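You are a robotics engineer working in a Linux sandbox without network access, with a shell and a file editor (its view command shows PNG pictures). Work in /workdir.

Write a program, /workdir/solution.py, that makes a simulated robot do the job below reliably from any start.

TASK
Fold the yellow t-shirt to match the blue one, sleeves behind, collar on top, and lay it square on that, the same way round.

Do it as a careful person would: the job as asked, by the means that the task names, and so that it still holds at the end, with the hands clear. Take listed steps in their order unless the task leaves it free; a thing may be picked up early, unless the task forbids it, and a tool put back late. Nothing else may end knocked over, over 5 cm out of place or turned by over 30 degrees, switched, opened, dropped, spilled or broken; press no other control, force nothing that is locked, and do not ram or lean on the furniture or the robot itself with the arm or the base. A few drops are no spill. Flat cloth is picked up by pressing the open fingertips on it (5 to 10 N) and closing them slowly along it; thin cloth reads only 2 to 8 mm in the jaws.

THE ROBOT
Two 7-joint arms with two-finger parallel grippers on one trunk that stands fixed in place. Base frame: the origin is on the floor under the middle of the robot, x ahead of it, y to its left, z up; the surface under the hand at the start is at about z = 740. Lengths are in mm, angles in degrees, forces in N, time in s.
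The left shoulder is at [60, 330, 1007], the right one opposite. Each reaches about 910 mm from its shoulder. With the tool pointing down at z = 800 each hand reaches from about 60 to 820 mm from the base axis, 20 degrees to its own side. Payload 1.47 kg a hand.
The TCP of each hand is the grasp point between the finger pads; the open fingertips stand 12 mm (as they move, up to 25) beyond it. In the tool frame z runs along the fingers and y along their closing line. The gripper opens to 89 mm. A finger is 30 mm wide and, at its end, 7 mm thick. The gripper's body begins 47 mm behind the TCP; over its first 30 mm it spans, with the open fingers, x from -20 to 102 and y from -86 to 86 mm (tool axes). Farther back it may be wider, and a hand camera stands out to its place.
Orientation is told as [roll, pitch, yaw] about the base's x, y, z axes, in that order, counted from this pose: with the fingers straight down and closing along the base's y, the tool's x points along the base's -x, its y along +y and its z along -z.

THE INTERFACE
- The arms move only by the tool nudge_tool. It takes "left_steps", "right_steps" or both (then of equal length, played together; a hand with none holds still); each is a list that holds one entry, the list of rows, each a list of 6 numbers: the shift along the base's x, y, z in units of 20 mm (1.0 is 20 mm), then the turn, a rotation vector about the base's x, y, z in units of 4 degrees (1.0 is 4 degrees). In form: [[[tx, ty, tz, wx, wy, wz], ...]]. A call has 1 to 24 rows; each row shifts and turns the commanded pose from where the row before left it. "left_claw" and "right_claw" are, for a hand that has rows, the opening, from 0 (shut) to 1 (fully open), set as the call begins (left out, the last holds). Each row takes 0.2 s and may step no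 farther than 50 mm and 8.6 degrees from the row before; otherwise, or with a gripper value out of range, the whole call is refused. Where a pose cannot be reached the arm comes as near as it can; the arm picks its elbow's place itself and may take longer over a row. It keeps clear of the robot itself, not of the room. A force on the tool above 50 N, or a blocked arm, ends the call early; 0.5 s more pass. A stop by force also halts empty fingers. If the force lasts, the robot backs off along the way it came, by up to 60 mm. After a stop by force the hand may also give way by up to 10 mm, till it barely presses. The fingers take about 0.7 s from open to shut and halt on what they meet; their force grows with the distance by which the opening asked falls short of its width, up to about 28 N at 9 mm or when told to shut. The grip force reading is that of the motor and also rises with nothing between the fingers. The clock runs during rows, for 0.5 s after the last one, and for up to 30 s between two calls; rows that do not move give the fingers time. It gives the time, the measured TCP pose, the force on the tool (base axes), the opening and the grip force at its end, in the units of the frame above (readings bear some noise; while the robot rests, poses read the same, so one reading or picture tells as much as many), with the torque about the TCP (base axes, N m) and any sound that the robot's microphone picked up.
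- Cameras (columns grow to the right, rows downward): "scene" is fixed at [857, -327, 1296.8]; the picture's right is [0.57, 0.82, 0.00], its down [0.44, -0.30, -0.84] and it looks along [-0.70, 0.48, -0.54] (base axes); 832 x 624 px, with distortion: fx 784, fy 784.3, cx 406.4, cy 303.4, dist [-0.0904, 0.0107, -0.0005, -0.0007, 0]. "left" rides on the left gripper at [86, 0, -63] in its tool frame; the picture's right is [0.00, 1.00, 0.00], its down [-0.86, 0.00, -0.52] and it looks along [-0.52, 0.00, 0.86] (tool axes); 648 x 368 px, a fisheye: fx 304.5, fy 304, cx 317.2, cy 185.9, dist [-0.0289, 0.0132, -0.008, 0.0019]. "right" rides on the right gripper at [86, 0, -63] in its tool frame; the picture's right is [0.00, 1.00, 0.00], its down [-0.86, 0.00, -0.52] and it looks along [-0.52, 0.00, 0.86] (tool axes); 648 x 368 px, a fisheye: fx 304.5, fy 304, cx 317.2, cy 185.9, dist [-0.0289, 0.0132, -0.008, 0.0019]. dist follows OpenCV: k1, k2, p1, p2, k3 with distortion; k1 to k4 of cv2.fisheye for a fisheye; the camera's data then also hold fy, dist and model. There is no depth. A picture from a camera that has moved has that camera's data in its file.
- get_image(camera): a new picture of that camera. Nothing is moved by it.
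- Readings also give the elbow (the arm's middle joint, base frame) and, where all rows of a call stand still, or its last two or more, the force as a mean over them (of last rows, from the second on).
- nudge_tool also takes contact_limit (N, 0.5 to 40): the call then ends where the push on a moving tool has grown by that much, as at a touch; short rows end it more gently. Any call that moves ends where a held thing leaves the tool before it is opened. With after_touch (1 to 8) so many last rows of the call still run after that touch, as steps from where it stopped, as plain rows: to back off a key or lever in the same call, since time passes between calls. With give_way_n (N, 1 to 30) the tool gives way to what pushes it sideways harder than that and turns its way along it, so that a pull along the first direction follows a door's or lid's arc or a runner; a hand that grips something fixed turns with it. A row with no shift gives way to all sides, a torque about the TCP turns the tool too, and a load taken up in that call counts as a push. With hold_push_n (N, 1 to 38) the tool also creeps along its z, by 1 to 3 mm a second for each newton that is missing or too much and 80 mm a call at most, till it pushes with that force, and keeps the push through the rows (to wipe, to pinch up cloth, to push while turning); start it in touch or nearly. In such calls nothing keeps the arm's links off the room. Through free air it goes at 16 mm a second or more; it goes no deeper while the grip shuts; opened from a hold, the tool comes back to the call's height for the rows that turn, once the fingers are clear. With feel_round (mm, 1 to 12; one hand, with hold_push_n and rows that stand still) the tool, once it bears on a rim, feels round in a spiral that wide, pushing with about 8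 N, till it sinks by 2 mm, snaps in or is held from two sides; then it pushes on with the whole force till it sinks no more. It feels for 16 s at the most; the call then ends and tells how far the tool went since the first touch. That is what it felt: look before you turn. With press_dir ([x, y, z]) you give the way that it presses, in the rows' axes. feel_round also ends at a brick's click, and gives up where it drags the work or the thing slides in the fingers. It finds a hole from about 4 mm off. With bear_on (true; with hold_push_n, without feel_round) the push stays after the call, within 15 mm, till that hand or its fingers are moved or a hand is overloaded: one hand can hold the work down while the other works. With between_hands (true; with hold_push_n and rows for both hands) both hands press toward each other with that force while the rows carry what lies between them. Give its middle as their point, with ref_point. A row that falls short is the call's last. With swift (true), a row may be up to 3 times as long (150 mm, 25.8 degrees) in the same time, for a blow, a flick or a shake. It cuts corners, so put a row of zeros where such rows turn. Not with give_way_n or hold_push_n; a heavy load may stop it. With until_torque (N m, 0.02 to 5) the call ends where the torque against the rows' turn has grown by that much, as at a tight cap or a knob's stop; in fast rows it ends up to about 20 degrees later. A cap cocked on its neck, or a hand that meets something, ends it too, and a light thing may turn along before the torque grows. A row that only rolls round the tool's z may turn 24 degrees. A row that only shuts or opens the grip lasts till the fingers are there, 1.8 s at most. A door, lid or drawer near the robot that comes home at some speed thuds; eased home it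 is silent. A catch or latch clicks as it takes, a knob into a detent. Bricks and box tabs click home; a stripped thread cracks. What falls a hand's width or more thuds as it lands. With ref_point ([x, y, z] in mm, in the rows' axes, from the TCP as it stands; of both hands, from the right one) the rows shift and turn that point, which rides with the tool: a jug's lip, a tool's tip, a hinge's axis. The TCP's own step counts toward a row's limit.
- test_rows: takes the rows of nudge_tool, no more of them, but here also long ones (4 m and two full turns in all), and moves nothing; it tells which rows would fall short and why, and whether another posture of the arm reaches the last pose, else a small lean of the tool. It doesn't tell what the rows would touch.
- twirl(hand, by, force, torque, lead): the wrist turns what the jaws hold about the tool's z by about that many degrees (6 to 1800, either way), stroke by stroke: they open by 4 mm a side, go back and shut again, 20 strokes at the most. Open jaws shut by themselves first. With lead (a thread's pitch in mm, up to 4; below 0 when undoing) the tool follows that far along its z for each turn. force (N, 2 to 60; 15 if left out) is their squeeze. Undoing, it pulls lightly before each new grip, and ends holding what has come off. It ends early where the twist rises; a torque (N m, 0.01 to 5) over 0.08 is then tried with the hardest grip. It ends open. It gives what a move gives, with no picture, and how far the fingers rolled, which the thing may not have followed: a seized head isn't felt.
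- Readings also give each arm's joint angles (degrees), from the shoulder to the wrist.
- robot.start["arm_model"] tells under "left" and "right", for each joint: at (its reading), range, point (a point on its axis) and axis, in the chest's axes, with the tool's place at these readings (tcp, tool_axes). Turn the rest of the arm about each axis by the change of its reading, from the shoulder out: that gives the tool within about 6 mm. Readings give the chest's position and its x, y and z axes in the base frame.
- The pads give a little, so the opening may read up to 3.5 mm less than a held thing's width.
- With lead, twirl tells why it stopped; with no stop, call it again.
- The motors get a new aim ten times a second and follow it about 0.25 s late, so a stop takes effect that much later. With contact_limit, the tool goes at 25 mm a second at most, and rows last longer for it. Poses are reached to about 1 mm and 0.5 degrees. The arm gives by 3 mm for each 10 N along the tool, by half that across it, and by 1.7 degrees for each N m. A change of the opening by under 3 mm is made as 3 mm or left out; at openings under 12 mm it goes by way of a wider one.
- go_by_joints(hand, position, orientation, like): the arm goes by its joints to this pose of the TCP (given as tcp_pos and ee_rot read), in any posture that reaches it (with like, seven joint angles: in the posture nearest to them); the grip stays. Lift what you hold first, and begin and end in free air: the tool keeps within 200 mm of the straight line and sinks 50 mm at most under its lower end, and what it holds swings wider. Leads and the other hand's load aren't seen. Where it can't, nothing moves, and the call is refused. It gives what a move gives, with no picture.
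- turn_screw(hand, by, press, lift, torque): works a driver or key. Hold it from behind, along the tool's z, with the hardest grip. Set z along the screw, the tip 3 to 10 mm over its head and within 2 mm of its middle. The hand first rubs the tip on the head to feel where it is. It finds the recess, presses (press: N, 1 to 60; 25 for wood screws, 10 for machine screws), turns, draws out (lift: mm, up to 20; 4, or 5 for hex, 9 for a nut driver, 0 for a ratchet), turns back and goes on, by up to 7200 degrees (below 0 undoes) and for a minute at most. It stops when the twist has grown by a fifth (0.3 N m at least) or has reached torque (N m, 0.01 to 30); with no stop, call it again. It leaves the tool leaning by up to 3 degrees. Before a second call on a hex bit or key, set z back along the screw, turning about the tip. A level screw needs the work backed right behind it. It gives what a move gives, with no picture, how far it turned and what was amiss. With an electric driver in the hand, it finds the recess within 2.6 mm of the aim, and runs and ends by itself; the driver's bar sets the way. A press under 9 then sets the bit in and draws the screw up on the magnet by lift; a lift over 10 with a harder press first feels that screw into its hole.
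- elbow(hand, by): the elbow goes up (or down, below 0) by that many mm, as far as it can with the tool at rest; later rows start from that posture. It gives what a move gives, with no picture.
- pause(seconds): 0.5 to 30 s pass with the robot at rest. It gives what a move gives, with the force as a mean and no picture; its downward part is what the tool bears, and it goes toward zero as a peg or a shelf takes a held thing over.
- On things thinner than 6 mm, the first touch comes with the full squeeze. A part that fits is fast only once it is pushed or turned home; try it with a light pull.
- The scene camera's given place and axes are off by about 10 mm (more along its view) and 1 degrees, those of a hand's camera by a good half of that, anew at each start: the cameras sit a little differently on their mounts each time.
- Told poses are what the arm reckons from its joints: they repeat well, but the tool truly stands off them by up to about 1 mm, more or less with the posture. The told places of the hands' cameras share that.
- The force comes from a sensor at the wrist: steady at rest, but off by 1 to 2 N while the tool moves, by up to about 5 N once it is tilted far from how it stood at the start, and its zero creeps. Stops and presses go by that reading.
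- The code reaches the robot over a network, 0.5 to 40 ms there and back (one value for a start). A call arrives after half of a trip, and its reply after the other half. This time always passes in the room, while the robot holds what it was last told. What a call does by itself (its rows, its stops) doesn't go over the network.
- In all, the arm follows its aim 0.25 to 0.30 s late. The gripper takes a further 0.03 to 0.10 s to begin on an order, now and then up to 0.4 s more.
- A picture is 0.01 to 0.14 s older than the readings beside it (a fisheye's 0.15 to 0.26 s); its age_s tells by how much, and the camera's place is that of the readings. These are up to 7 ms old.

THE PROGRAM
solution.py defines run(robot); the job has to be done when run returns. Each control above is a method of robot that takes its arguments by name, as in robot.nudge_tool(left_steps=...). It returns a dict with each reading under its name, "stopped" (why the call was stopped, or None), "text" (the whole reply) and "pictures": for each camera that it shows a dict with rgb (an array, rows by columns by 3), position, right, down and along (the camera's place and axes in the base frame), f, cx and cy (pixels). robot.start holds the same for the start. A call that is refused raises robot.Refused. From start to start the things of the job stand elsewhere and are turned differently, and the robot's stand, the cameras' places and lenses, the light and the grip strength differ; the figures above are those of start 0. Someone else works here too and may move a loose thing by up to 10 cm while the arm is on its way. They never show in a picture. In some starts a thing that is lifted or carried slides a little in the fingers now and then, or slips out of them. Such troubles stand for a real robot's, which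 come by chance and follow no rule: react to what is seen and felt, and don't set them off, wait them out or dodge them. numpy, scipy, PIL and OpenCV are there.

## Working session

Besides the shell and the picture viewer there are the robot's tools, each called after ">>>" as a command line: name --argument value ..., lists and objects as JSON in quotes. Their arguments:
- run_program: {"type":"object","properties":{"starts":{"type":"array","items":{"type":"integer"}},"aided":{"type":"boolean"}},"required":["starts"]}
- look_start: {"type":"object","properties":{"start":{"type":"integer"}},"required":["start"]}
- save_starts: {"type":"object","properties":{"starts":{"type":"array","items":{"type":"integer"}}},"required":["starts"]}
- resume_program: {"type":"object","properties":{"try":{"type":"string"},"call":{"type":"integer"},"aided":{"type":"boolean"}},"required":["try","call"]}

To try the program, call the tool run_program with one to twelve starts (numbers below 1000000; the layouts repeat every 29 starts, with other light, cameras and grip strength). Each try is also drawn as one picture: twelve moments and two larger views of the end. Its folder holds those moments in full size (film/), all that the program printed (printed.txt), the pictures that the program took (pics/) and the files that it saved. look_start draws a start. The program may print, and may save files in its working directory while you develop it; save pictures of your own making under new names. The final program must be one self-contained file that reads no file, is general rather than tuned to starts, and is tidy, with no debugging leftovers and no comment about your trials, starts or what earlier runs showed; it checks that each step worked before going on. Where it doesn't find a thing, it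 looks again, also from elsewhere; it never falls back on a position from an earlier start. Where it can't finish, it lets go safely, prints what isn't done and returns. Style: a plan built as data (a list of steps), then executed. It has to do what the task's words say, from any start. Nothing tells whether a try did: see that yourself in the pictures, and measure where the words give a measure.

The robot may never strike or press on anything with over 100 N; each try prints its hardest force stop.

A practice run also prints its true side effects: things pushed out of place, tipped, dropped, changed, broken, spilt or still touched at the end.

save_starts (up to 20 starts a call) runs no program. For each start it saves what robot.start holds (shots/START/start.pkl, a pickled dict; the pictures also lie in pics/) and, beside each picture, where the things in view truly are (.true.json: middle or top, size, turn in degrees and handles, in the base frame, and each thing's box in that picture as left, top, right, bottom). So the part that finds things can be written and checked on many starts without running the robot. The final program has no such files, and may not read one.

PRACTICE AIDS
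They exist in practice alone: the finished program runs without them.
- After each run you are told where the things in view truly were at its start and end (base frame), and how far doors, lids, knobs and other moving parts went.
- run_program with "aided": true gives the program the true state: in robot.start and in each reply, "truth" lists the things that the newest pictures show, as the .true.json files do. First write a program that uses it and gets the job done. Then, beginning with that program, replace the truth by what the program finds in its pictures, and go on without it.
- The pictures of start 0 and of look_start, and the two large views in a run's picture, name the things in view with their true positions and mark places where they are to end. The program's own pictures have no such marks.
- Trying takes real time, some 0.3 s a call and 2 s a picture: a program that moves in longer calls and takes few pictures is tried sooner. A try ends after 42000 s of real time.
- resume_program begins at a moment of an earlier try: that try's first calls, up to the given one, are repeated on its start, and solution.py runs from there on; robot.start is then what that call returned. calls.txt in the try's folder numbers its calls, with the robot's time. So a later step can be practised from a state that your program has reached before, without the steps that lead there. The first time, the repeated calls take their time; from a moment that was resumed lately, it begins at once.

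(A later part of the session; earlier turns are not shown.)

View /tmp/a.png

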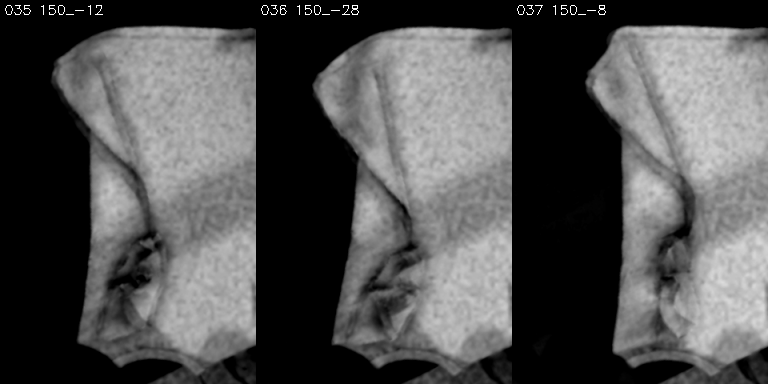

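```bash
cd /workdir && ls && wc -l parts/* && cat parts/0_head.py parts/1_motion.py
```

```text
__pycache__
build.py
dev.py
exp
lib0.py
lib1.py
lib2.py
main.py
parts
pics
runs
shots
solution.py
start0
tools
view
xp.py
   59 parts/0_head.py
  275 parts/1_motion.py
  285 parts/2_vision.py
  484 parts/3_job.py
   51 parts/4_plan.py
 1154 total
"""Fold the yellow t-shirt like the blue one and lay it square on that one.

The shirt is spread face down with its collar toward the robot, its sides are
folded in, its hem is folded up, and the packet is lifted by the fold and turned
over onto the pile. Lengths are in mm and angles in degrees, in the base frame.
"""
from collections import namedtuple
from contextlib import suppress
from itertools import permutations, product

import cv2
import numpy as np
from scipy import ndimage
from scipy.optimize import least_squares
from scipy.spatial.transform import Rotation

HANDS = ("left", "right")
SIDE = {"left": 1, "right": -1}
TABLE = 740.0                     # height of the table top
PILE_TOP = TABLE + 40.0


class Mishap(Exception):
    """A step did not work out."""


def unit(angle):
    return np.array([np.cos(np.radians(angle)), np.sin(np.radians(angle))])


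def bearing(vector):
    return np.degrees(np.arctan2(vector[1], vector[0]))


def wrap(angle, period=360):
    return (angle + period / 2) % period - period / 2


def norm(vectors):
    return np.linalg.norm(vectors, axis=-1)


class Frame(namedtuple("Frame", "origin angle")):
    """A place on the table, with an axis and a cross axis to the left of it."""

    def at(self, along, across=0.0):
        return (self.origin + np.multiply.outer(along, unit(self.angle))
                + np.multiply.outer(across, unit(self.angle + 90)))

    def moved(self, along, across=0.0, turn=0.0):
        return Frame(self.at(along, across), self.angle + turn)

    def local(self, points):
        return (points - self.origin) @ np.array([unit(self.angle), unit(self.angle + 90)]).T


def between(left, right):
    """The frame midway between two points, with the first on its left, and their distance."""
    return Frame((left[:2] + right[:2]) / 2, wrap(bearing(left - right) - 90)), norm(left - right)
# ---------------------------------------------------------------- postures
# A pose is [x, y, z, heading, lean x, lean y]: the fingertips' place, the way
# that the hand's camera side faces, and the way and angle by which the fingers
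# lean from straight down. An aim is a pose and how freely its heading, its
# pitch (lean along the heading) and its roll (lean across it) may give.

SHOULDER = {hand: np.array([60.0, 330.0 * SIDE[hand], 1007.0]) for hand in HANDS}
TIP, WRIST, WRIST_OFFSET = 24.5, 271.3, 76.0   # from the tips: TCP, wrist joint
UPPER_ARM, FOREARM = 297.7, 351.2
SHORTEST, LONGEST = 245.0, 628.0               # usable span, shoulder to wrist
LOOSE, PINCHING, FIRM = (45, 35, 35), (18, 25, 3), (4, 4, 4)
HAND_BALLS = np.array([(0, 0, -20, 22), (0, 42, -70, 24), (0, -42, -70, 24),
                       (0, 18, -120, 42), (0, -18, -120, 42), (0, 0, -170, 46),
                       (86, 0, -87, 28), (-68, 0, -130, 32), (0, 0, -225, 48),
                       (0, 0, -271, 54)], float)
RADII = np.r_[HAND_BALLS[:, 3], 58, 58, 58, 68, 65]
COLUMNS = np.array([(60, y, z) for y in (-330, 330) for z in (790, 890, 990)], float)


def aim(point, z, heading, lean=(0, 0), slack=LOOSE):
    return np.r_[point[:2], z, heading, lean, slack].astype(float)


def raised(pose, height, slack=LOOSE):
    return aim(pose, pose[2] + height, pose[3], pose[4:6], slack)


def azimuth(hand, point):
    return bearing(point[:2] - SHOULDER[hand][:2])


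def reach(hand, point):
    return norm(point[:2] - SHOULDER[hand][:2])


def easiest(hand, point, heading):
    """Of the two headings with the same closing line, the one nearer to outward."""
    outward = azimuth(hand, point)
    return outward + wrap(heading - outward, 180)


def pitch_and_roll(turn):
    return Frame(0, turn[0]).local(turn[1:])


def tool_axes(pose):
    c, s = unit(pose[3])
    lean = cv2.Rodrigues(np.radians([pose[5], -pose[4], 0.0]))[0]
    return lean @ np.array([[c, s, 0], [s, -c, 0], [0, 0, -1]])


def arm_shape(hand, pose):
    """The span from shoulder to wrist, and the centres of balls that cover the arm."""
    axes, shoulder = tool_axes(pose), SHOULDER[hand]
    wrist = pose[:3] - WRIST * axes[:, 2] - shoulder
    aside = wrist - (wrist @ axes[:, 2]) * axes[:, 2]
    wrist = wrist - aside * min(1.0, WRIST_OFFSET / (norm(aside) + 1e-6))
    span = norm(wrist)
    along = min((span ** 2 + UPPER_ARM ** 2 - FOREARM ** 2) / (2 * span), UPPER_ARM)
    up = np.array([0, 0, 1.0]) - wrist * wrist[2] / span ** 2
    elbow = wrist * along / span + up / norm(up) * np.sqrt(max(UPPER_ARM ** 2 - along ** 2, 0))
    links = [wrist + (elbow - wrist) * part for part in (0, 0.3, 0.65, 1)] + [elbow / 2]
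    return span, np.vstack([pose[:3] + HAND_BALLS[:, :3] @ axes.T, shoulder + links])


def posture(aims, poses, longest=LONGEST, wall=1e4):
    """Poses at the aims' places, turned as little as reach and clearance need."""
    moving = list(aims)
    resting = {hand: arm_shape(hand, poses[hand])[1] for hand in HANDS if hand not in aims}
    before = np.concatenate([poses[hand][3:6] for hand in moving])

    def faults(turns):
        balls, terms = dict(resting), [(turns - before) / 150]
        for hand, turn in zip(moving, turns.reshape(-1, 3)):
            wish = aims[hand]
            span, centres = arm_shape(hand, np.r_[wish[:3], turn])
            balls[hand], body, radii = centres, centres[1:10], RADII[1:10]
            off = np.r_[turn[0] - wish[3], pitch_and_roll(turn) - pitch_and_roll(wish[3:6])]
            limits = np.r_[span - longest, SHORTEST - span,
                           abs(turn[0] - azimuth(hand, wish)) - 135,
                           TABLE + 12 + radii - body[:, 2], body[:, 0] + radii + 25 - wall,
                           (radii[:, None] + 90 - norm(body[:, None] - COLUMNS)).max(1)]
            terms += [off / wish[6:], np.maximum(limits, 0) / 1.5]
        gaps = norm(balls["left"][:, None] - balls["right"]) - RADII[:, None] - RADII
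        return np.concatenate(terms + [np.maximum(18 - gaps, 0).ravel() / 2.5])

    wished = np.concatenate([aims[hand][3:6] for hand in moving])
    fit = least_squares(faults, (wished + before) / 2, xtol=1e-3, ftol=1e-3, max_nfev=40)
    found = {hand: np.r_[aims[hand][:3], turn] for hand, turn in zip(moving, fit.x.reshape(-1, 3))}
    return {**poses, **found}


def rows_between(start, end, count):
    poses = np.linspace(start, end, count + 1)
    axes = np.array([tool_axes(pose) for pose in poses])
    turns = Rotation.from_matrix(axes[1:] @ axes[:-1].transpose(0, 2, 1)).as_rotvec(degrees=True)
    return np.c_[np.diff(poses[:, :3] - TIP * axes[:, :, 2], axis=0) / 20, turns / 4]


# ------------------------------------------------------------------ moving

class Arms:
    """Both arms: planned moves, pinching and letting go."""

    def __init__(self, robot):
        self.robot = robot
        self.reading = robot.pause(seconds=0.5)
        self.holding = ()
        self.wall = 1e4

    def poses(self):
        found = {}
        for hand in HANDS:
            turn = Rotation.from_euler("xyz", self.reading[hand + "_ee_rot"], degrees=True)
            camera, fingers = turn.apply([[-1, 0, 0], [0, 0, -1]])
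            tips = self.reading[hand + "_tcp_pos"] + TIP * fingers
            lean = unit(bearing(fingers)) * np.degrees(np.arccos(np.clip(-fingers[2], -1, 1)))
            upright = Rotation.from_rotvec([-lean[1], lean[0], 0], degrees=True).apply(camera)
            outward = azimuth(hand, tips)
            found[hand] = np.r_[tips, outward + wrap(bearing(upright) - outward), lean]
        return found

    def send(self, rows, claw=None, **options):
        for hand in rows:
            options[hand + "_steps"] = [np.asarray(rows[hand], float).tolist()]
            if claw is not None:
                options[hand + "_claw"] = claw
        self.reading = self.robot.nudge_tool(**options)

    def stay(self, hands, count=1, **options):
        self.send({hand: np.zeros((count, 6)) for hand in hands}, **options)

    def check_grip(self):
        for hand in self.holding:
            if self.reading[hand + "_grip_width"] < 0.9:
                raise Mishap(f"the {hand} hand has no hold of the cloth")

    def plan(self, path, longest):
        """Postures along a list of {hand: aim}, each with the index of the aim ahead."""
        poses = self.poses()
        last = {hand: np.r_[poses[hand], wish[6:]] for hand, wish in path[0].items()}
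        planned = [(0, poses)]
        for index, aims in enumerate(path):
            aims = {hand: wish.copy() for hand, wish in aims.items()}
            for hand, wish in aims.items():
                usual = 0.85 * azimuth(hand, wish) + 0.15 * last[hand][3]
                wish[3] = usual + wrap(wish[3] - usual)
            count = int(max(norm(aims[hand][:3] - last[hand][:3]) for hand in aims) // 130) + 1
            for part in np.arange(1, count + 1) / count:
                between = {hand: last[hand] + (aims[hand] - last[hand]) * part for hand in aims}
                poses = posture(between, poses, longest, self.wall)
                planned.append((index, poses))
            last = aims
        return planned

    def play(self, planned, hands, step, settle, options):
        """Run planned postures; if an arm falls short, give the index of the aim ahead."""
        turn = 24 if options.get("swift") else 8.2
        rows, ahead, places = [], [], []
        for (_, start), (index, end) in zip(planned, planned[1:]):
            count = 1
            while True:
                leg = np.stack([rows_between(start[hand], end[hand], count) for hand in hands], 1)
                if norm(leg[..., :3]).max() * 20 <= step and norm(leg[..., 3:]).max() * 4 <= turn:
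                    break
                count += 1
            rows += list(leg)
            ahead += [index] * count
            places += list(np.linspace([start[hand][:3] for hand in hands],
                                       [end[hand][:3] for hand in hands], count + 1)[1:])
        rows = np.array(rows + [0 * rows[0]] * settle)
        for first in range(0, len(rows), 24):
            self.send(dict(zip(hands, rows[first:first + 24].transpose(1, 0, 2))), **options)
            self.check_grip()
            if self.reading["stopped"]:
                if "contact_limit" in options:
                    return None
                raise Mishap(f"a move was stopped: {self.reading['stopped']}")
            if any("out of reach" in key for key in self.reading):
                misses = norm(places - np.array([self.poses()[hand][:3] for hand in hands])).max(1)
                first = min(first, len(ahead) - 1)
                return ahead[first + misses[first:first + 24].argmin()] if misses[-1] > 6 else None
        return None

    def move(self, path, step=46, settle=0, **options):
        """Follow a list of {hand: aim}. Where an arm falls short, plan the rest more modestly."""
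        hands = list(path[0])
        for attempt in range(4):
            ahead = self.play(self.plan(path, LONGEST - 8 * attempt), hands, step, settle, options)
            if ahead is None:
                return
            path = path[min(ahead + (attempt > 0), len(path) - 1):]
        if max(norm(self.poses()[hand][:3] - path[-1][hand][:3]) for hand in hands) > 25:
            raise Mishap("a place is out of reach")

    def rest(self):
        """Take each hand to its own side, with the arm untwisted."""
        poses = self.poses()
        if min(pose[2] for pose in poses.values()) < TABLE + 130:
            with suppress(Mishap):
                self.move([{hand: raised(pose, max(TABLE + 150 - pose[2], 0))
                            for hand, pose in poses.items()}])
        away = sorted(HANDS, key=lambda hand: poses[hand][0])
        for _ in range(3):
            away = [hand for hand in away if not self.go_home(hand)]
        if away:
            raise Mishap(f"the {away[0]} arm is hemmed in")

    def go_home(self, hand):
        """Go by the joints; failing that, edge toward home, and say that it is not reached."""
        place = np.array([520.0, 560.0 * SIDE[hand], 1000.0])
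        outward = azimuth(hand, place)
        with suppress(self.robot.Refused):
            self.reading = self.robot.go_by_joints(
                hand=hand, position=(place + [0, 0, TIP]).tolist(),
                orientation=[0.0, 0.0, float(wrap(outward + 180))],
                like=[-SIDE[hand] * outward, 15, 0, 90, 0, 75, 0])
        pose = self.poses()[hand]
        if norm(pose[:3] - place) < 40:
            return True
        with suppress(Mishap):
            self.move([{hand: aim(place, max(pose[2], TABLE + 150), outward)},
                       {hand: aim(place, place[2], outward)}])
        return False

    def hover(self, aims, opening):
        """Bring the open hands over the aims; give the poses in which the tips touch there."""
        for hand, wish in aims.items():
            wish[3] = azimuth(hand, wish) + wrap(wish[3] - azimuth(hand, wish))
        level = posture(aims, {**self.poses(), **{hand: aims[hand][:6] for hand in aims}},
                        LONGEST - 4, self.wall)
        touch = {}
        for hand in aims:
            pose = level[hand]
            pitch, roll = pitch_and_roll(pose[3:])
            corner = np.abs(np.sin(np.radians([pitch, roll]))) @ [14.7, 44.5 * opening + 7]
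            touch[hand] = pose + np.r_[unit(pose[3]) * np.clip(pitch * 0.3, -5, 5), corner, 0, 0, 0]
        self.move([{hand: raised(pose, 120, PINCHING) for hand, pose in touch.items()}],
                  claw=opening, settle=1)
        return touch

    def press_and_close(self, hands, force=7):
        press = dict(hold_push_n=force, press_dir=[0, 0, -1])
        for _ in range(8):
            self.stay(hands, 3, **press)
            if min(self.reading[hand + "_ft_force"][2] for hand in hands) > 0.4 * force:
                break
        self.stay(hands, 2, claw=0, **press)

    def pinch(self, touch):
        """Press the open fingertips on the cloth and close them along it."""
        self.move([{hand: raised(pose, 50, FIRM) for hand, pose in touch.items()}])
        self.move([{hand: raised(pose, 10, FIRM) for hand, pose in touch.items()}], contact_limit=8)
        self.press_and_close(touch)
        self.holding = tuple(touch)
        self.check_grip()

    def pinch_more(self, hands, opening):
        """Open these hands just above their ridge of cloth and gather the next layers into it."""
        self.send(dict.fromkeys(hands, [[0, 0, 0.5, 0, 0, 0]]))
        self.stay(hands, claw=opening)
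        self.press_and_close(hands)
        self.check_grip()

    def release(self, opening, way=None):
        """Open a little and draw the fingers off the cloth: lengthwise, or the given way."""
        hands, self.holding = self.holding, ()
        self.stay(hands, claw=opening)
        poses = {hand: pose for hand, pose in self.poses().items() if hand in hands}
        clear = {hand: pose + np.r_[-35 * tool_axes(pose)[:, 2] if way is None else way, 0, 0, 0]
                 for hand, pose in poses.items()}
        with suppress(Mishap):
            self.move([{hand: raised(pose, 0, FIRM) for hand, pose in clear.items()},
                       {hand: raised(pose, 110) for hand, pose in clear.items()}],
                      step=35 if way is None else 22)
```

```bash
cd /workdir && cat parts/3_job.py
```

```text
# ----------------------------------------------------------------- the job

# Views for a first look round: x, y, z, heading and pitch of the left and the right hand.
ROUND = [((560, 330, 1080, 0, 25), (560, -230, 1080, 11, 25)),
         ((540, 300, 1170, -90, 50), (540, -200, 1170, 90, 50)),
         ((430, 260, 1000, -45, 55), (430, -200, 1000, 45, 55)),
         ((620, 250, 1000, -125, 35), (620, -200, 1000, 125, 35)),
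         ((520, 200, 1120, 60, 30), (520, -200, 1120, -50, 30))]
INWARD = {"left": -90, "right": 90}
ARC = [(0.08, 0.11), (0.28, 0.27), (0.52, 0.32), (0.8, 0.22), (1, 0)]   # of a fold: way, rise
FLAP_GRIPS = np.array([120, LENGTH - 35])      # from the collar end: sleeve, hem corner
TUCK = np.array([1, 13])                       # folded in farther there, as the folds spring back
TAKEN_UP = 11.0                                # by how much a fold falls short of midway
REFOLD = 21.0                                  # how far lifting the packet moves its fold
OVERSIZE = np.array([14, 13])                  # of a matching shirt's outline over the pile's blue top
TOUCHDOWN = 120                                # from the pile's middle to where the collar is to land
PINCH_REACH, HIGH_REACH = 845.0, 897.0


def pitched(point, z, heading, pitch, slack=LOOSE):
    return aim(point, z, heading, unit(heading) * pitch, slack)


def abreast(frame, span, z, headings, pitch=0, trail=0):
    """Aims for both hands, side by side on a frame's cross axis, headings counted from its axis."""
    return {hand: aim(frame.at(0, SIDE[hand] * span / 2), z, frame.angle + headings[hand],
                      unit(frame.angle + headings[hand]) * pitch + unit(frame.angle) * trail)
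            for hand in HANDS}


def splayed(angle):
    return {hand: -angle * SIDE[hand] for hand in HANDS}


class Job:
    """What is known of the table, and the steps of the job."""

    def __init__(self, robot):
        self.robot = robot
        self.arms = Arms(robot)
        self.errors = {hand: np.zeros(6) for hand in HANDS}
        self.work, self.laid, self.free_edge = None, [], 0
        self.flings = self.lays = self.stacks = self.misses = 0

    # Looking

    def photograph(self, aims):
        self.arms.move([aims], claw=1, settle=2)
        return [corrected({**self.robot.get_image(camera=hand)["pictures"][hand], "hand": hand},
                          self.errors[hand]) for hand in aims]

    def look_round(self, shift=0):
        """Learn how the cameras sit, and find the table, the pile and the shirt."""
        self.errors = {hand: np.zeros(6) for hand in HANDS}
        self.arms.rest()
        pictures = [picture for views in ROUND for picture in self.photograph(
            {hand: pitched((x, y + shift), *rest) for hand, (x, y, *rest) in zip(HANDS, views)})]
        self.arms.rest()
        self.errors = mount_errors(pictures)
        pictures = [corrected(picture, self.errors[picture["hand"]]) for picture in pictures]
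        views = [overhead(picture, TABLE) for picture in pictures]
        core = filled(rectangle(Frame(np.array([550, 50]), 0), (300, 600)))
        colours = [np.dstack([view.red, view.green])[view.seen & core] for view in views]
        self.tints = {hand: np.median(np.vstack(colours[first::2]), axis=0)
                      for first, hand in enumerate(HANDS)}
        self.near, far, right, self.left = table_bounds(
            views, [self.tints[picture["hand"]] for picture in pictures])
        self.arms.wall = far
        self.table = filled(np.array([(self.near - 90, right), (far, right), (far, self.left),
                                      (self.near - 90, self.left)]))
        heap = self.cloth_in(pictures, TABLE + 15, 0.5)
        blue = largest_outline(self.mask_of(pictures, PILE_TOP, 0.5, is_blue))
        if blue is None or heap is None:
            raise Mishap("the shirts are not both to be seen")
        self.pile, self.pile_size = Frame(blue.mean(0), 0), None
        if not self.find_pile():
            raise Mishap("the blue shirt is not to be seen")
        self.work = self.work_place()
        self.survey(heap.middle)

    def mask_of(self, pictures, height, share, *tests):
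        views = [overhead(picture, height) for picture in pictures]
        masks = [np.any([test(view, self.tints[picture["hand"]]) for test in tests], axis=0)
                 for view, picture in zip(views, pictures)]
        return agreed(masks, views, share) & self.table

    def cloth_in(self, pictures, height, share):
        outline = largest_outline(self.mask_of(pictures, height, share, is_yellow, is_print))
        if outline is None:
            return None
        return Cloth(outline, self.mask_of(pictures, height, 0.3, is_print))

    def survey(self, centre):
        """Find the yellow shirt from above; look again where it is not wholly in view."""
        pictures = []
        for attempt in range(5):
            frame = Frame(np.clip(centre, [440, -300], [600, 420]), 0)
            self.arms.rest()
            pictures += self.photograph(abreast(frame, 580 if pictures else 360,
                                                1100 + 15 * attempt, INWARD, 34))
            self.arms.rest()
            cloth = self.cloth_in(pictures, TABLE + 5, 0.9)
            if cloth is not None and self.gap_to_pile(cloth.middle) == 0:
                cloth = self.cloth_in(pictures, PILE_TOP + 12, 0.9)
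            if cloth is None:
                centre, pictures = (550, (-200, 300)[attempt % 2]), []
                continue
            self.cloth, centre = cloth, cloth.middle
            if len(pictures) > 2:
                return
            if abs(np.clip(centre[1], -300, 420) - frame.origin[1]) > 90:
                pictures = []
            elif all_in_view(pictures, cloth.outline):
                return
        raise Mishap("the yellow shirt is not to be seen")

    def look_down(self, place, z=1020):
        hand = "left" if place[1] > 0 else "right"
        outward = azimuth(hand, place)
        pictures = self.photograph({hand: pitched(place - 85 * unit(outward), z, outward, 31)})
        self.arms.rest()
        return pictures

    def find_pile(self):
        """Note the blue shirt's middle and the way to its collar; say whether all of it shows."""
        place = self.pile.origin
        for z in (1020, 1060, 1100):
            pictures = self.look_down(place, z)
            outline = largest_outline(self.mask_of(pictures, PILE_TOP - 6, 0, is_blue, is_print))
            if outline is None:
                continue
            before, place = place, outline.mean(0)
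            apple = self.mask_of(pictures, PILE_TOP - 6, 0, is_print) & filled(outline)
            if norm(place - before) > 45 or not apple.any():
                continue
            pile, size = box_of(outline, bearing(place - to_place(ndimage.center_of_mass(apple))))
            if self.pile_size is None:
                self.pile_size = size
            if np.abs(size - self.pile_size).max() < 12:
                self.pile = pile
                return True
        return False

    def gap_to_pile(self, places):
        return norm(np.maximum(np.abs(self.pile.local(places)) - self.pile_size / 2, 0)).min()

    def work_place(self):
        """The frame (collar end, toward the hem) of a free place that both hands reach best."""
        def cost(frame):
            shirt = frame.at(*np.vstack([SHIRT, SHIRT * [1, 0]]).T)
            faults = np.maximum([35 - self.gap_to_pile(shirt), self.near - 5 - shirt[:, 0].min(),
                                 shirt[:, 1].max() + 20 - self.left], 0)
            strains = [np.clip(reach("right", frame.at(120, 190)) - 760, 0, 90) * 0.5,
                       self.near + 28 - frame.origin[0]]
            for hand, wish in abreast(frame.moved(LENGTH - 10), 100, TABLE, splayed(62), 35).items():
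                strains += [arm_shape(hand, wish)[0] - LONGEST + 10,
                            (reach(hand, wish) - PINCH_REACH + 15) * 2.5,
                            reach(hand, frame.at(LENGTH - 35, 150 * SIDE[hand])) - 770,
                            (320 - reach(hand, frame.at(0, 50 * SIDE[hand]))) * 0.6]
            return (300 * faults @ faults + np.sum(np.maximum(strains, 0) ** 2)
                    + 5 * frame.angle ** 2 + 0.02 * frame.origin[1] ** 2)

        return min((Frame(np.array([x, y]), angle) for x, y, angle in
                    product(self.near + np.arange(-5, 125, 15), range(-160, 520, 20), range(-30, 16, 5))), key=cost)

    # Holding

    def take(self, points, headings, opening, pitch=0):
        """Pinch the cloth at a point for each hand."""
        aims = {hand: pitched(point, PILE_TOP if self.gap_to_pile(point) < 28 else TABLE,
                              headings[hand], pitch, PINCHING) for hand, point in points.items()}
        self.misses += 1
        self.arms.pinch(self.arms.hover(aims, opening))
        self.misses = 0

    def grips(self):
        """The frame between the two hands, and their span."""
        poses = self.arms.poses()
        return between(*(poses[hand][:3] for hand in HANDS))

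    def let_go(self):
        """Lay whatever hangs in the hands down on the free part of the table, and open them."""
        held = [hand for hand in self.arms.holding if self.arms.reading[hand + "_grip_width"] > 0.9]
        self.arms.holding = ()
        poses = self.arms.poses()
        try:
            if any(poses[hand][2] > TABLE + 120 for hand in held):
                z = max(poses[hand][2] for hand in held)
                self.arms.move([abreast(self.work.moved(along), 260, height, INWARD)
                                for along, height in [(60, z), (340, TABLE + 25)]])
        finally:
            self.arms.holding = HANDS
            self.arms.release(0.5)

    # Spreading

    def hang(self, station, headings, z):
        """Lift what both hands hold, turn it to a frame, and draw it taut; give the hands' span."""
        poses = self.arms.poses()
        frame, span = self.grips()
        count = int(abs(station.angle - frame.angle) // 30) + 1
        path = [{hand: raised(pose, 110) for hand, pose in poses.items()}]
        for part in np.arange(1, count + 1) / count:
            now = Frame(*(old + (new - old) * part for old, new in zip(frame, station)))
            turned = {hand: (poses[hand][3] - frame.angle) * (1 - part) + headings[hand] * part
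                      for hand in HANDS}
            path.append(abreast(now, span, 850 + (z - 850) * part, turned))
        self.arms.move(path)
        self.arms.move([abreast(station, span + 260, z, headings)], step=10, contact_limit=3)
        return self.grips()[1] - 6

    def inside(self, corner):
        """Where to pinch a corner: farther in after empty pinches."""
        return corner.place - (17 + 9 * min(self.misses, 3)) * unit(corner.outward)

    def out_of_reach(self, corners):
        """The hands that cannot get at their corner, each with the place to pinch it."""
        points = dict(zip(HANDS, map(self.inside, corners)))
        return {hand: point for hand, point in points.items() if reach(hand, point) > PINCH_REACH + 15}

    def corners_to_shake(self):
        """A corner for each hand: what hung lowest is free of folds, so go on from there."""
        cloth = self.cloth
        corners = cloth.ends()
        if self.flings % 6:
            lowest = cloth.farthest(self.free_edge)
            side = np.sign(Frame(cloth.middle, self.free_edge).local(lowest.place)[1])
            other = cloth.farthest(self.free_edge + side * (-55 if self.flings % 2 else 115))
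            if norm(lowest.place - other.place) > 150:
                corners = lowest, other
        return sorted(corners, key=lambda corner: -corner.place @ unit(80))

    def fetch(self, hand, point):
        """Have the other hand pinch a point and draw it to where this hand can reach it."""
        helper = HANDS[hand == "left"]
        place = self.work.at(140, 110 * SIDE[hand])
        self.take({helper: point}, {helper: azimuth(helper, point)}, 0.45)
        self.arms.move([{helper: aim(spot, z, azimuth(helper, spot))}
                        for spot, z in [(point, 900), (place, 900), (place, TABLE + 25)]])
        self.arms.release(0.4)

    def fling(self, corners):
        """Take two corners, shake the shirt out and lay it down, face down if that can be told."""
        points = dict(zip(HANDS, map(self.inside, corners)))
        frame = between(*points.values())[0]
        way = 1 if (frame.local(self.cloth.middle)[0] > 50) != self.cloth.face_up else -1
        angle = np.clip(frame.angle, -55, 55)
        self.take(points, {hand: angle + INWARD[hand] for hand in HANDS}, 0.45)
        line = self.work.moved(215, 50)
        span = self.hang(line.moved(way * -120), INWARD, 1220)
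        while self.gap_to_pile(line.at(-way * np.arange(100, 240, 20), -span / 2)) < 55:
            line = line.moved(0, 10)
        swing = [(160, 1160), (70, 950), (-150, 800)]
        self.arms.move([abreast(line.moved(way * x), span, z, INWARD, 30) for x, z in swing],
                       step=145, swift=True)
        self.arms.move([abreast(line.moved(way * -200), span, TABLE + 20, INWARD, 15)])
        self.arms.release(0.4)
        self.free_edge = line.angle + (0 if way > 0 else 180)

    def take_hem(self, corners, turn, ends_ahead):
        """Pinch the hem's corners across their diagonals; give the headings to lay them with."""
        points = dict(zip(HANDS, map(self.inside, corners)))
        frame = between(*points.values())[0]
        ahead = frame.local(self.cloth.middle)[0] > 0
        first, last = {}, {}
        for hand, heading in splayed(135 if ahead else 45).items():
            twist = (90 if ahead else -90) * SIDE[hand] * (ahead != ends_ahead)
            swing = turn - frame.angle + twist
            first[hand] = easiest(hand, points[hand], frame.angle + heading + swing / 2) - swing / 2
            last[hand] = first[hand] - frame.angle + twist
        self.take(points, first, 0.4)
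        return last

    def turn_hem(self, corners):
        """Lay the hem down lengthwise, where each hand can take the other's corner."""
        headings = self.take_hem(corners, 90, True)
        y = max(rectangle(self.pile, self.pile_size)[:, 1].max() + 75, -40)
        nearest = max(self.near + 35, 325)
        farthest = max(x for x in range(500, 720, 10)
                       if x == 500 or reach("right", np.array([x, y])) < 790)
        room = min(farthest - nearest, HEM)
        end = Frame(np.array([nearest + room / 2, y]), 90)
        span = min(self.hang(end.moved(230, turn=-50), headings, 1170), room)
        self.arms.move([abreast(end.moved(along, turn=turn), span, z, headings) for along, turn, z
                        in [(190, -25, 1050), (110, 0, 880), (0, 0, TABLE + 16)]], step=40)
        self.arms.release(0.4)
        self.laid = [end.at(0, side * span / 2) for side in (-1, 1)]

    def lay_by_hem(self, corners):
        """Hang the shirt by its hem and lay it out, the collar first."""
        headings = self.take_hem(corners, self.work.angle, False)
        span = self.hang(self.work.moved(-35), headings, TABLE + LENGTH + 22)
        self.arms.move([abreast(self.work.moved(along), span, TABLE + height, headings)
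                        for along, height in [(LENGTH - 62, 35), (LENGTH - 37, 10)]], step=40)
        self.arms.release(0.4)
        self.laid = [self.work.at(LENGTH - 10, side * HEM / 2) for side in (1, -1)]

    def spread(self):
        """One move toward a shirt that lies flat and face down, its collar toward the robot."""
        cloth, laid, self.laid = self.cloth, self.laid, []
        self.find_pile()
        self.work = self.work_place()
        hem = [cloth.corner_near(place) for place in laid]
        if not hem or None in hem:
            hem = cloth.hem()
        hem = hem[::-1] if cloth.face_up else hem
        crossed = hem and abs(between(hem[0].place, hem[1].place)[0].angle) > 115
        hem = hem[::-1] if crossed else hem
        if hem and self.lays < 4 and not self.out_of_reach(hem):
            self.flings, self.lays = 0, self.lays + 1
            return self.turn_hem(hem) if crossed else self.lay_by_hem(hem)
        corners = self.corners_to_shake()
        flings, self.flings, self.lays = self.flings, 0, 0
        for hand, point in self.out_of_reach(corners).items():
            return self.fetch(hand, point)
        self.fling(corners)
        self.flings = flings + 1

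    def is_spread(self):
        cloth = self.cloth
        frame, misses = cloth.as_spread()
        sleeves = [cloth.widths(frame, range(70, 180, 10), side).max() for side in (1, -1)]
        lengths = cloth.lengths(frame, (-120, 0, 120))
        self.note("spread", frame=frame, collar=np.abs(misses[IS_COLLAR]).max(), side=np.abs(misses[IS_SIDE]).max(), sleeves=sleeves, end=lengths)
        self.shirt = frame
        return (not cloth.face_up and np.abs(misses[IS_COLLAR | IS_SIDE]).max() < 19
                and min(sleeves) > 176 and (np.abs(lengths - LENGTH) < [23, 16, 23]).all()
                and norm(frame.origin - self.work.origin) < 60
                and abs(wrap(frame.angle - self.work.angle)) < 15)

    # Folding

    def half_widths(self, alongs):
        """How far the folded sides are to lie from the middle line."""
        return self.pile_size[1] / 2 - np.interp(alongs, FLAP_GRIPS, TUCK)

    def fold_over(self, starts, ends, headings, height, pitch=0, trail=0):
        """Pinch an edge and carry it over in a low arc; the fingers end trailing by an angle."""
        self.laid = []
        self.take(starts, headings, 0.36, pitch)
        poses = self.arms.poses()
        path = [{} for _ in ARC]
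        for hand in starts:
            pose, travel = poses[hand], ends[hand] - starts[hand]
            way, outward = bearing(travel), azimuth(hand, ends[hand])
            mirrored = np.clip(pose[3] + 2 * wrap(way + 90 - pose[3], 180), outward - 130, outward + 130)
            for aims, (part, rise) in zip(path, ARC):
                heading = pose[3] + (mirrored - pose[3]) * part
                aims[hand] = aim(pose[:2] + travel * part, TABLE + height + rise * norm(travel), heading,
                                 unit(heading) * pitch - unit(way) * trail * part, (20, 25, 12))
        self.arms.move(path, step=30)
        self.arms.release(0.3)

    def fold_side(self, side, *folded):
        """Take a sleeve and the hem corner behind it, and fold them over the back."""
        frame, folds = self.shirt, self.half_widths(FLAP_GRIPS)
        for other in folded:
            folds += 0.3 * (folds + 1 - self.cloth.widths(frame, FLAP_GRIPS, other))
        edges = self.cloth.widths(frame, FLAP_GRIPS, side) - 13 - 6 * self.misses
        starts = frame.at(FLAP_GRIPS, side * edges)
        ends = frame.at(FLAP_GRIPS, side * (2 * (folds + TAKEN_UP) - edges))
        headings = dict.fromkeys(HANDS, frame.angle)

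        def stretch(hands):
            return max(reach(hand, place) for places in (starts, ends) for hand, place in zip(hands, places))

        hands = min(permutations(HANDS), key=lambda hands: stretch(hands) + 20 * (SIDE[hands[1]] != side))
        if stretch(hands) < PINCH_REACH:
            self.fold_over(dict(zip(hands, starts)), dict(zip(hands, ends)), headings, 20, trail=35)
            return
        hand = min(HANDS, key=lambda hand: stretch([hand] * 2))
        self.fold_over({hand: starts[0]}, {hand: ends[0] + 12 * unit(frame.angle)}, headings, 20, trail=35)
        self.survey(frame.at(LENGTH / 2))
        corner = self.cloth.farthest(frame.angle + 45 * side).place
        start = Frame(corner, frame.angle).at(-30, -13 * side)
        self.fold_over({hand: start}, {hand: ends[1]}, headings, 20, trail=35)

    def is_folded(self, *sides):
        """Whether just these sides are folded in, straight and to the right width."""
        shape, weights = SHIRT.copy(), np.where(IS_COLLAR | IS_SIDE, 1.0, 0.08)
        judged = IS_COLLAR | IS_SIDE
        for side in sides:
            shape[:, 1] = side * np.minimum(side * shape[:, 1], self.half_widths(shape[:, 0]))
            judged = judged | (IS_SLEEVE & (side * shape[:, 1] > 0))
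        frame = Frame(self.cloth.middle - unit(self.shirt.angle) * 0.52 * LENGTH, self.shirt.angle)
        frame, misses = self.cloth.fitted(frame, shape, weights)
        length = self.cloth.extent(frame.origin, frame.angle)
        self.note("folded", frame=frame, left=self.cloth.widths(frame, range(50, 420, 50), 1), right=self.cloth.widths(frame, range(50, 420, 50), -1), collar=np.abs(misses[IS_COLLAR]).max(), worst=np.abs(misses[judged]).max(), end=length)
        if np.abs(misses[judged]).max() > 20 or abs(length - LENGTH) > 25:
            return False
        self.shirt = frame
        return True

    def first_fold(self):
        """From the collar end to where the hem is folded up."""
        return self.pile_size[0] + OVERSIZE[0] - REFOLD

    def fold_hem(self):
        """Take the hem, through body and flaps, and fold it up past the collar."""
        frame, starts, ends = self.shirt, {}, {}
        depth = 11 + 6 * min(self.misses, 3)
        middle = np.mean([side * self.cloth.widths(frame, [LENGTH - 40], side) for side in (1, -1)])
        for hand, side in SIDE.items():
            across = middle + side * 52
            starts[hand] = frame.at(self.cloth.extent(frame.at(0, across), frame.angle) - depth, across)
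            ends[hand] = frame.at(2 * (self.first_fold() + TAKEN_UP) - (LENGTH + 4 - depth), side * 52)
        headings = {hand: frame.angle + turn for hand, turn in splayed(75).items()}
        self.fold_over(starts, ends, headings, 25, pitch=35)

    def is_packet(self):
        """Whether the shirt lies folded in half, square, and with its fold where it belongs."""
        box, size = box_of(self.cloth.outline, self.shirt.angle)
        frame = Frame(box.at(box.local(self.shirt.origin)[0]), box.angle)
        folds = self.cloth.lengths(frame, (-55, 0, 55))
        widths = np.array([self.cloth.widths(frame, range(40, 170, 40), side) for side in (1, -1)])
        self.note("packet", frame=box, size=size, local=self.shirt.local(box.origin), fold=folds, widths=widths, hem=[100 - self.cloth.extent(frame.at(100, a), frame.angle + 180) for a in (-60, 0, 60)])
        self.fold = frame.moved(np.median(folds))
        return (np.abs(folds - self.first_fold()).max() < 20
                and abs(wrap(box.angle - self.shirt.angle)) < 10
                and np.abs(widths - self.half_widths(0)).max() < 22)

    # Stacking

    def lift_packet(self, length):
        """Pinch the packet just inside its fold and lift it till it hangs free."""
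        grip = self.fold.moved(-17 - 4 * min(self.misses, 2))
        self.take({hand: grip.at(0, side * 58) for hand, side in SIDE.items()},
                  {hand: grip.angle + INWARD[hand] for hand in HANDS}, 0.38, 35)
        thin = [hand for hand in HANDS if self.arms.reading[hand + "_grip_width"] < 5]
        if thin:
            self.arms.pinch_more(thin, 0.38)
        span = self.grips()[1] + 1
        self.arms.move([abreast(grip.moved(along), span, TABLE + height, INWARD, 35) for along, height
                        in [(-15, 78), (-60, 168), (-95, 250), (-80, length + 82)]], step=35)

    def lay_on_pile(self, length):
        """Set the hanging collar down at the pile's far end and draw the packet over the pile."""
        span = self.grips()[1]

        def over(along, height, trail=0):
            return abreast(self.pile.moved(along), span, PILE_TOP + height, INWARD, 35, trail)

        # Where the hands cannot get over the pile's far end, the collar is swung out to it.
        far = max(along for along in range(0, TOUCHDOWN + 1, 3) if along == 0 or max(
            reach(hand, wish) for hand, wish in over(along, 0).items()) < HIGH_REACH)
        swing = 0.75 * (TOUCHDOWN - far)
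        self.arms.move([over(far - 2 * swing, length + rise) for rise in (42, 19)], settle=2)
        self.arms.move([over(far - swing, length + 19), over(far, length + 4),
                        over(far - 30 + 0.55 * swing, length - 42 - 0.25 * swing)], step=75, swift=True)
        end = 38 - length / 2
        self.arms.move([over(end + 103, 128), over(end + 42, 75, 10), over(end, 28, 25)], step=25)
        self.stacks += 1
        self.arms.release(0.3, np.r_[-37 * unit(self.pile.angle), 3])

    def stack(self):
        """Lift the packet by its fold and turn it over onto the pile."""
        if not self.find_pile():
            raise Mishap("the blue shirt is not to be seen")
        length = self.shirt.local(self.fold.origin)[0] + REFOLD + 5
        self.lift_packet(length)
        self.lay_on_pile(length)

    def is_stacked(self):
        """Whether the shirt lies on the pile face up, square, and flush with its edges."""
        pictures = self.look_down(self.pile.origin, 1060)
        cloth = self.cloth_in(pictures, PILE_TOP + 12, 0)
        if cloth is None or not cloth.face_up:
            return False
        box, size = box_of(cloth.outline, self.pile.angle)
        local = self.pile.local(cloth.outline)
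        edges = np.r_[local.max(0), -local.min(0)] - np.tile(self.pile_size / 2, 2)
        jutting = (np.abs(box.local(cloth.outline)) - size / 2).max()
        apple = box.local(to_place(ndimage.center_of_mass(cloth.print)))
        blue = to_place(np.argwhere(self.mask_of(pictures, PILE_TOP - 6, 0, is_blue)))
        bare = -np.percentile(cloth.depth(blue), 2) if len(blue) > 200 else 0
        self.note("stacked", local=self.pile.local(box.origin), turn=box.angle - self.pile.angle, size=size, pile=self.pile_size, edges=edges, jutting=jutting, apple=apple, bare=bare)
        faults = [np.abs(edges - np.tile(OVERSIZE / 2, 2)).max() / 16,
                  np.abs((size - self.pile_size - OVERSIZE) / [14, 18]).max(),
                  abs(wrap(box.angle - self.pile.angle)) / 7, jutting / 11, bare / 22, abs(apple[1]) / 21]
        self.note("faults", faults=100 * np.array(faults))
        return apple[0] < 0 and max(faults) < min(0.85 + 0.15 * self.stacks, 1.4)

    def note(self, *args, **facts):
        pass
```

```bash
cd /workdir && cat parts/4_plan.py; cat xp.py; cat dev.py; cat solution.py
```

```text
# ---------------------------------------------------------------- the plan

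Step = namedtuple("Step", "name action check sides", defaults=[()])
PLAN = [
    Step("spread the shirt face down", Job.spread, Job.is_spread),
    Step("fold one side in", Job.fold_side, Job.is_folded, (1,)),
    Step("fold the other side in", Job.fold_side, Job.is_folded, (-1, 1)),
    Step("fold the hem up", Job.fold_hem, Job.is_packet),
    Step("lay the shirt on the pile", Job.stack, Job.is_stacked),
]
MOST_MOVES = 48


def attempt(job, stage):
    """Try one step of the plan and look; give the number of steps that then stand done."""
    step = PLAN[stage]
    try:
        step.action(job, *step.sides)
    except (Mishap, job.robot.Refused) as trouble:
        print(f"{step.name}: {trouble}")
        job.let_go()
    job.survey(job.work.at(LENGTH / 2))
    for done in range(stage + 1, max(stage - 1, 0), -1):
        if PLAN[done - 1].check(job, *PLAN[done - 1].sides):
            return done
    return 0


def get_bearings(job):
    """Look round, from other places if need be."""
    for shift in (0, 80, -80):
        try:
            return job.look_round(shift)
        except Mishap as trouble:
            print(f"look round: {trouble}")
    raise Mishap("the things of the job were not found")


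def run(robot):
    job, stage = Job(robot), 0
    try:
        get_bearings(job)
        for _ in range(MOST_MOVES):
            stage = attempt(job, stage)
            if stage == len(PLAN):
                print("The yellow shirt lies folded on the blue one.")
                return
    except (Mishap, robot.Refused) as trouble:
        print(f"Giving up: {trouble}")
        job.arms.stay(HANDS, 3, claw=1)
    print("Not done: " + "; ".join(step.name for step in PLAN[stage:]))
import sys; sys.path.insert(0,'/workdir')
from dev import *
class X(Dev):
    def peek(s,tag):
        r=s.p.r.get_image(camera='scene'); s.p.n+=1; T=r.get('truth') or []; T=T.get('things',[]) if isinstance(T,dict) else T
        G=s.grips()[0]; z=s.arms.poses()['left'][2]; w=[s.arms.reading[h+'_grip_width'] for h in HANDS]
        for t in T:
            if 'own_corners' in t: print(tag,w,*[','.join(map(str,np.round([*G.local(np.array(o[:2])),o[2]-z]).astype(int))) for o in t['own_corners']+[t['neck']]])
    def grab(s,depth=17,half=58,opening=.38,pitch=35,toe=0):
        grip = s.fold.moved(-depth)
        s.take({hand: grip.at(0, side * half) for hand, side in SIDE.items()},{hand: grip.angle + splayed(90+toe)[hand] for hand in HANDS}, opening, pitch)
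        s.length=s.shirt.local(s.fold.origin)[0] + REFOLD + 5
        return grip, s.grips()[1]+1
    def one_hand(s,side,a0=12,a1=0,inset=13,back=30,height=20):
        frame, folds = s.shirt, s.half_widths(FLAP_GRIPS); hand='left'
        edges = s.cloth.widths(frame, FLAP_GRIPS, side) - 13
        starts = frame.at(FLAP_GRIPS, side * edges); ends = frame.at(FLAP_GRIPS+[a0,a1], side * (2 * (folds + TAKEN_UP) - edges))
        s.ends=ends; s.fold_over({hand: starts[0]}, {hand: ends[0]}, dict.fromkeys(HANDS, frame.angle), 20, trail=35)
        s.show('go1'); s.save('go1')
    def show(s,tag):
        s.survey(s.shirt.at(LENGTH/2)); F=s.shirt; d=pickle.load(open(f'seen{s.k:02d}.pkl','rb'))
        u,w=np.meshgrid(np.arange(460,-20,-1),np.arange(200,-120,-1),indexing='ij'); c=to_cell(F.at(u,w)).astype('f4')
        im=cv2.remap(d['im'],c[...,1],c[...,0],cv2.INTER_CUBIC)[...,0].astype('f4'); md=np.median(im[80:400,150:250]); cv2.imwrite(f'show_{tag}.png',np.clip((im/md-1)*330+150,0,255).astype('u1'))
        T=[l for l in open('log.txt') if 'TRUE' in l and 'yellow' in l]
        if T: print(tag,*[','.join(map(str,np.round([*F.local(np.array(o[:2])),o[2]-740]).astype(int))) for o in eval(T[-1].split('TRUE')[1])['own_corners']])
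"""dev wrapper: logs the calls of main.Job"""
import sys, os, time, pickle, traceback
sys.path.insert(0,'/workdir')
import main
from main import *
class Proxy:
    def __init__(s,robot):
        s.r=robot; s.start=robot.start; s.Refused=robot.Refused; s.f=open('log.txt','a'); s.t0=time.time(); s.n=0; s.arms=None; s.extra=()
    def say(s,*a): print(*a,file=s.f,flush=True)
    def __getattr__(s,name):
        def call(**kw):
            r=getattr(s.r,name)(**kw); s.n+=1
            tag='/'.join(f.name for f in traceback.extract_stack()[:-1] if f.filename.endswith('main.py') and f.name not in('send','play','<listcomp>','run','stay','attempt'))
            if name=='get_image':
                s.say(f'#{s.n} pic',tag,sorted(os.listdir('pics'))[-1]); T=r.get('truth') or []
                if isinstance(T,dict): T=T.get('things',[])
                for t in T:
                    if 'yellow' in t['name'] and kw['camera']!='left' or 'blue' in t['name'] and 'is_stacked' in tag: s.say('   TRUE',{k:v for k,v in t.items() if k!='box'})
                return r
            A=Arms.__new__(Arms); A.reading=r; P=A.poses()
            if name!='go_by_joints' or 'left_grip_width' in r:
              s.say(f"#{s.n} [{time.time()-s.t0:4.0f} {r['clock']:5.1f}] {tag}",*[f"| {' '.join(str(int(round(v))) for v in P[h])} F{r[h+'_ft_force'][2]:.0f} w{r[h+'_grip_width']:.1f} J{','.join(str(int(round(v))) for v in np.array(r[h+'_joint angles'])[[0,1,2,6]])}" for h in HANDS],(r['stopped'] or '')[:60],*[(k+': '+str(v))[:150] for k,v in r.items() if 'reach' in k or 'sound' in k or 'clear' in k])
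            if s.extra and tag in s.extra: s.get_image(camera='scene')
            return r
        return call
def px(p): return tuple(np.round(to_cell(p)[::-1]).astype(int).tolist())
class Dev(Job):
    def __init__(s,robot):
        s.p=Proxy(robot); s.k=0; super().__init__(s.p); s.say=s.p.say
    def cloth_in(s,pictures,height,share):
        c=super().cloth_in(pictures,height,share); s.k+=1
        V=[overhead(p,height) for p in pictures]
        w=[cv2.distanceTransform(v.seen.astype('u1'),cv2.DIST_L2,3)[...,None]**3+1e-6 for v in V]
        im=(sum(v.rgb*x for v,x in zip(V,w))/sum(w)).astype('u1')
        pickle.dump(dict(im=im,outline=None if c is None else c.outline,print=None if c is None else np.packbits(c.print),n=s.p.n),open(f'seen{s.k:02d}.pkl','wb'))
        if c is not None:
            f,ms=c.as_spread(); s.say(f'   seen{s.k:02d} area {c.area/100:.0f} up {c.face_up} hem {len(c.hem())} fit {np.abs(ms).mean():.1f} {np.round(f.origin)} {wrap(f.angle):.0f}')
        return c
    def note(s,name,**facts):
        f=lambda v: f'{np.round(v.origin).tolist()}@{wrap(v.angle):.1f}' if isinstance(v,Frame) else np.round(np.asarray(v,float)).astype(int).tolist()
        s.say('   NOTE',name,*[f'{k}={f(v)}' for k,v in facts.items()])
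    def pic(s,c): s.robot.get_image(camera=c)
    def save(s,name):
        d={k:({'Frame':tuple(v)} if isinstance(v,Frame) else {'Cloth':(v.outline,v.print)} if isinstance(v,Cloth) else v) for k,v in s.__dict__.items() if k not in('robot','arms','p','say','k')}; d['wall']=s.arms.wall
        pickle.dump(d,open(name+'.state','wb')); s.say('== saved',name,'after call',s.p.n)
    def load(s,path):
        d=state('/workdir/runs/'+path+'.state'); s.arms.wall=d.pop('wall'); s.__dict__.update(d)
def start_no(): return int(os.getcwd().split('start')[-1])
def variant_():pass
def state(f): return {k:(Frame(*v['Frame']) if isinstance(v,dict) and 'Frame' in v else Cloth(*v['Cloth']) if isinstance(v,dict) and 'Cloth' in v else v) for k,v in pickle.load(open(f,'rb')).items()}
def variant():
    n=int(open('/tmp/variant').read()); open('/tmp/variant','w').write(str(n+1)); return n
import sys; sys.path.insert(0,'/workdir')
from xp import *
import main
A=list(ARC)
V=[(150,-12,A),(150,-28,A),(150,-8,[(0.08, 0.11), (0.28, 0.27), (0.52, 0.32), (0.9, 0.22), (1.28, 0.06),(1,0)])]
def run(robot):
    al,sh,arc=V[variant()]; main.ARC[:]=arc
    j=X(robot); j.load("026_start91/s1_2"); F=j.shirt; side=1
    edge=j.cloth.widths(F,[al],side)[0]-13; print(j.cloth.widths(F,range(100,200,10),side))
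    j.fold_over({'left': F.at(al,side*edge)}, {'left': F.at(al+sh,side*(2*(j.half_widths(al)+TAKEN_UP)-edge))}, dict.fromkeys(HANDS, F.angle), 20, trail=35); j.show(f'{al}_{sh}'); j.is_folded(1); j.save('s2')
    print(open('log.txt').read().split('NOTE')[-1])
```

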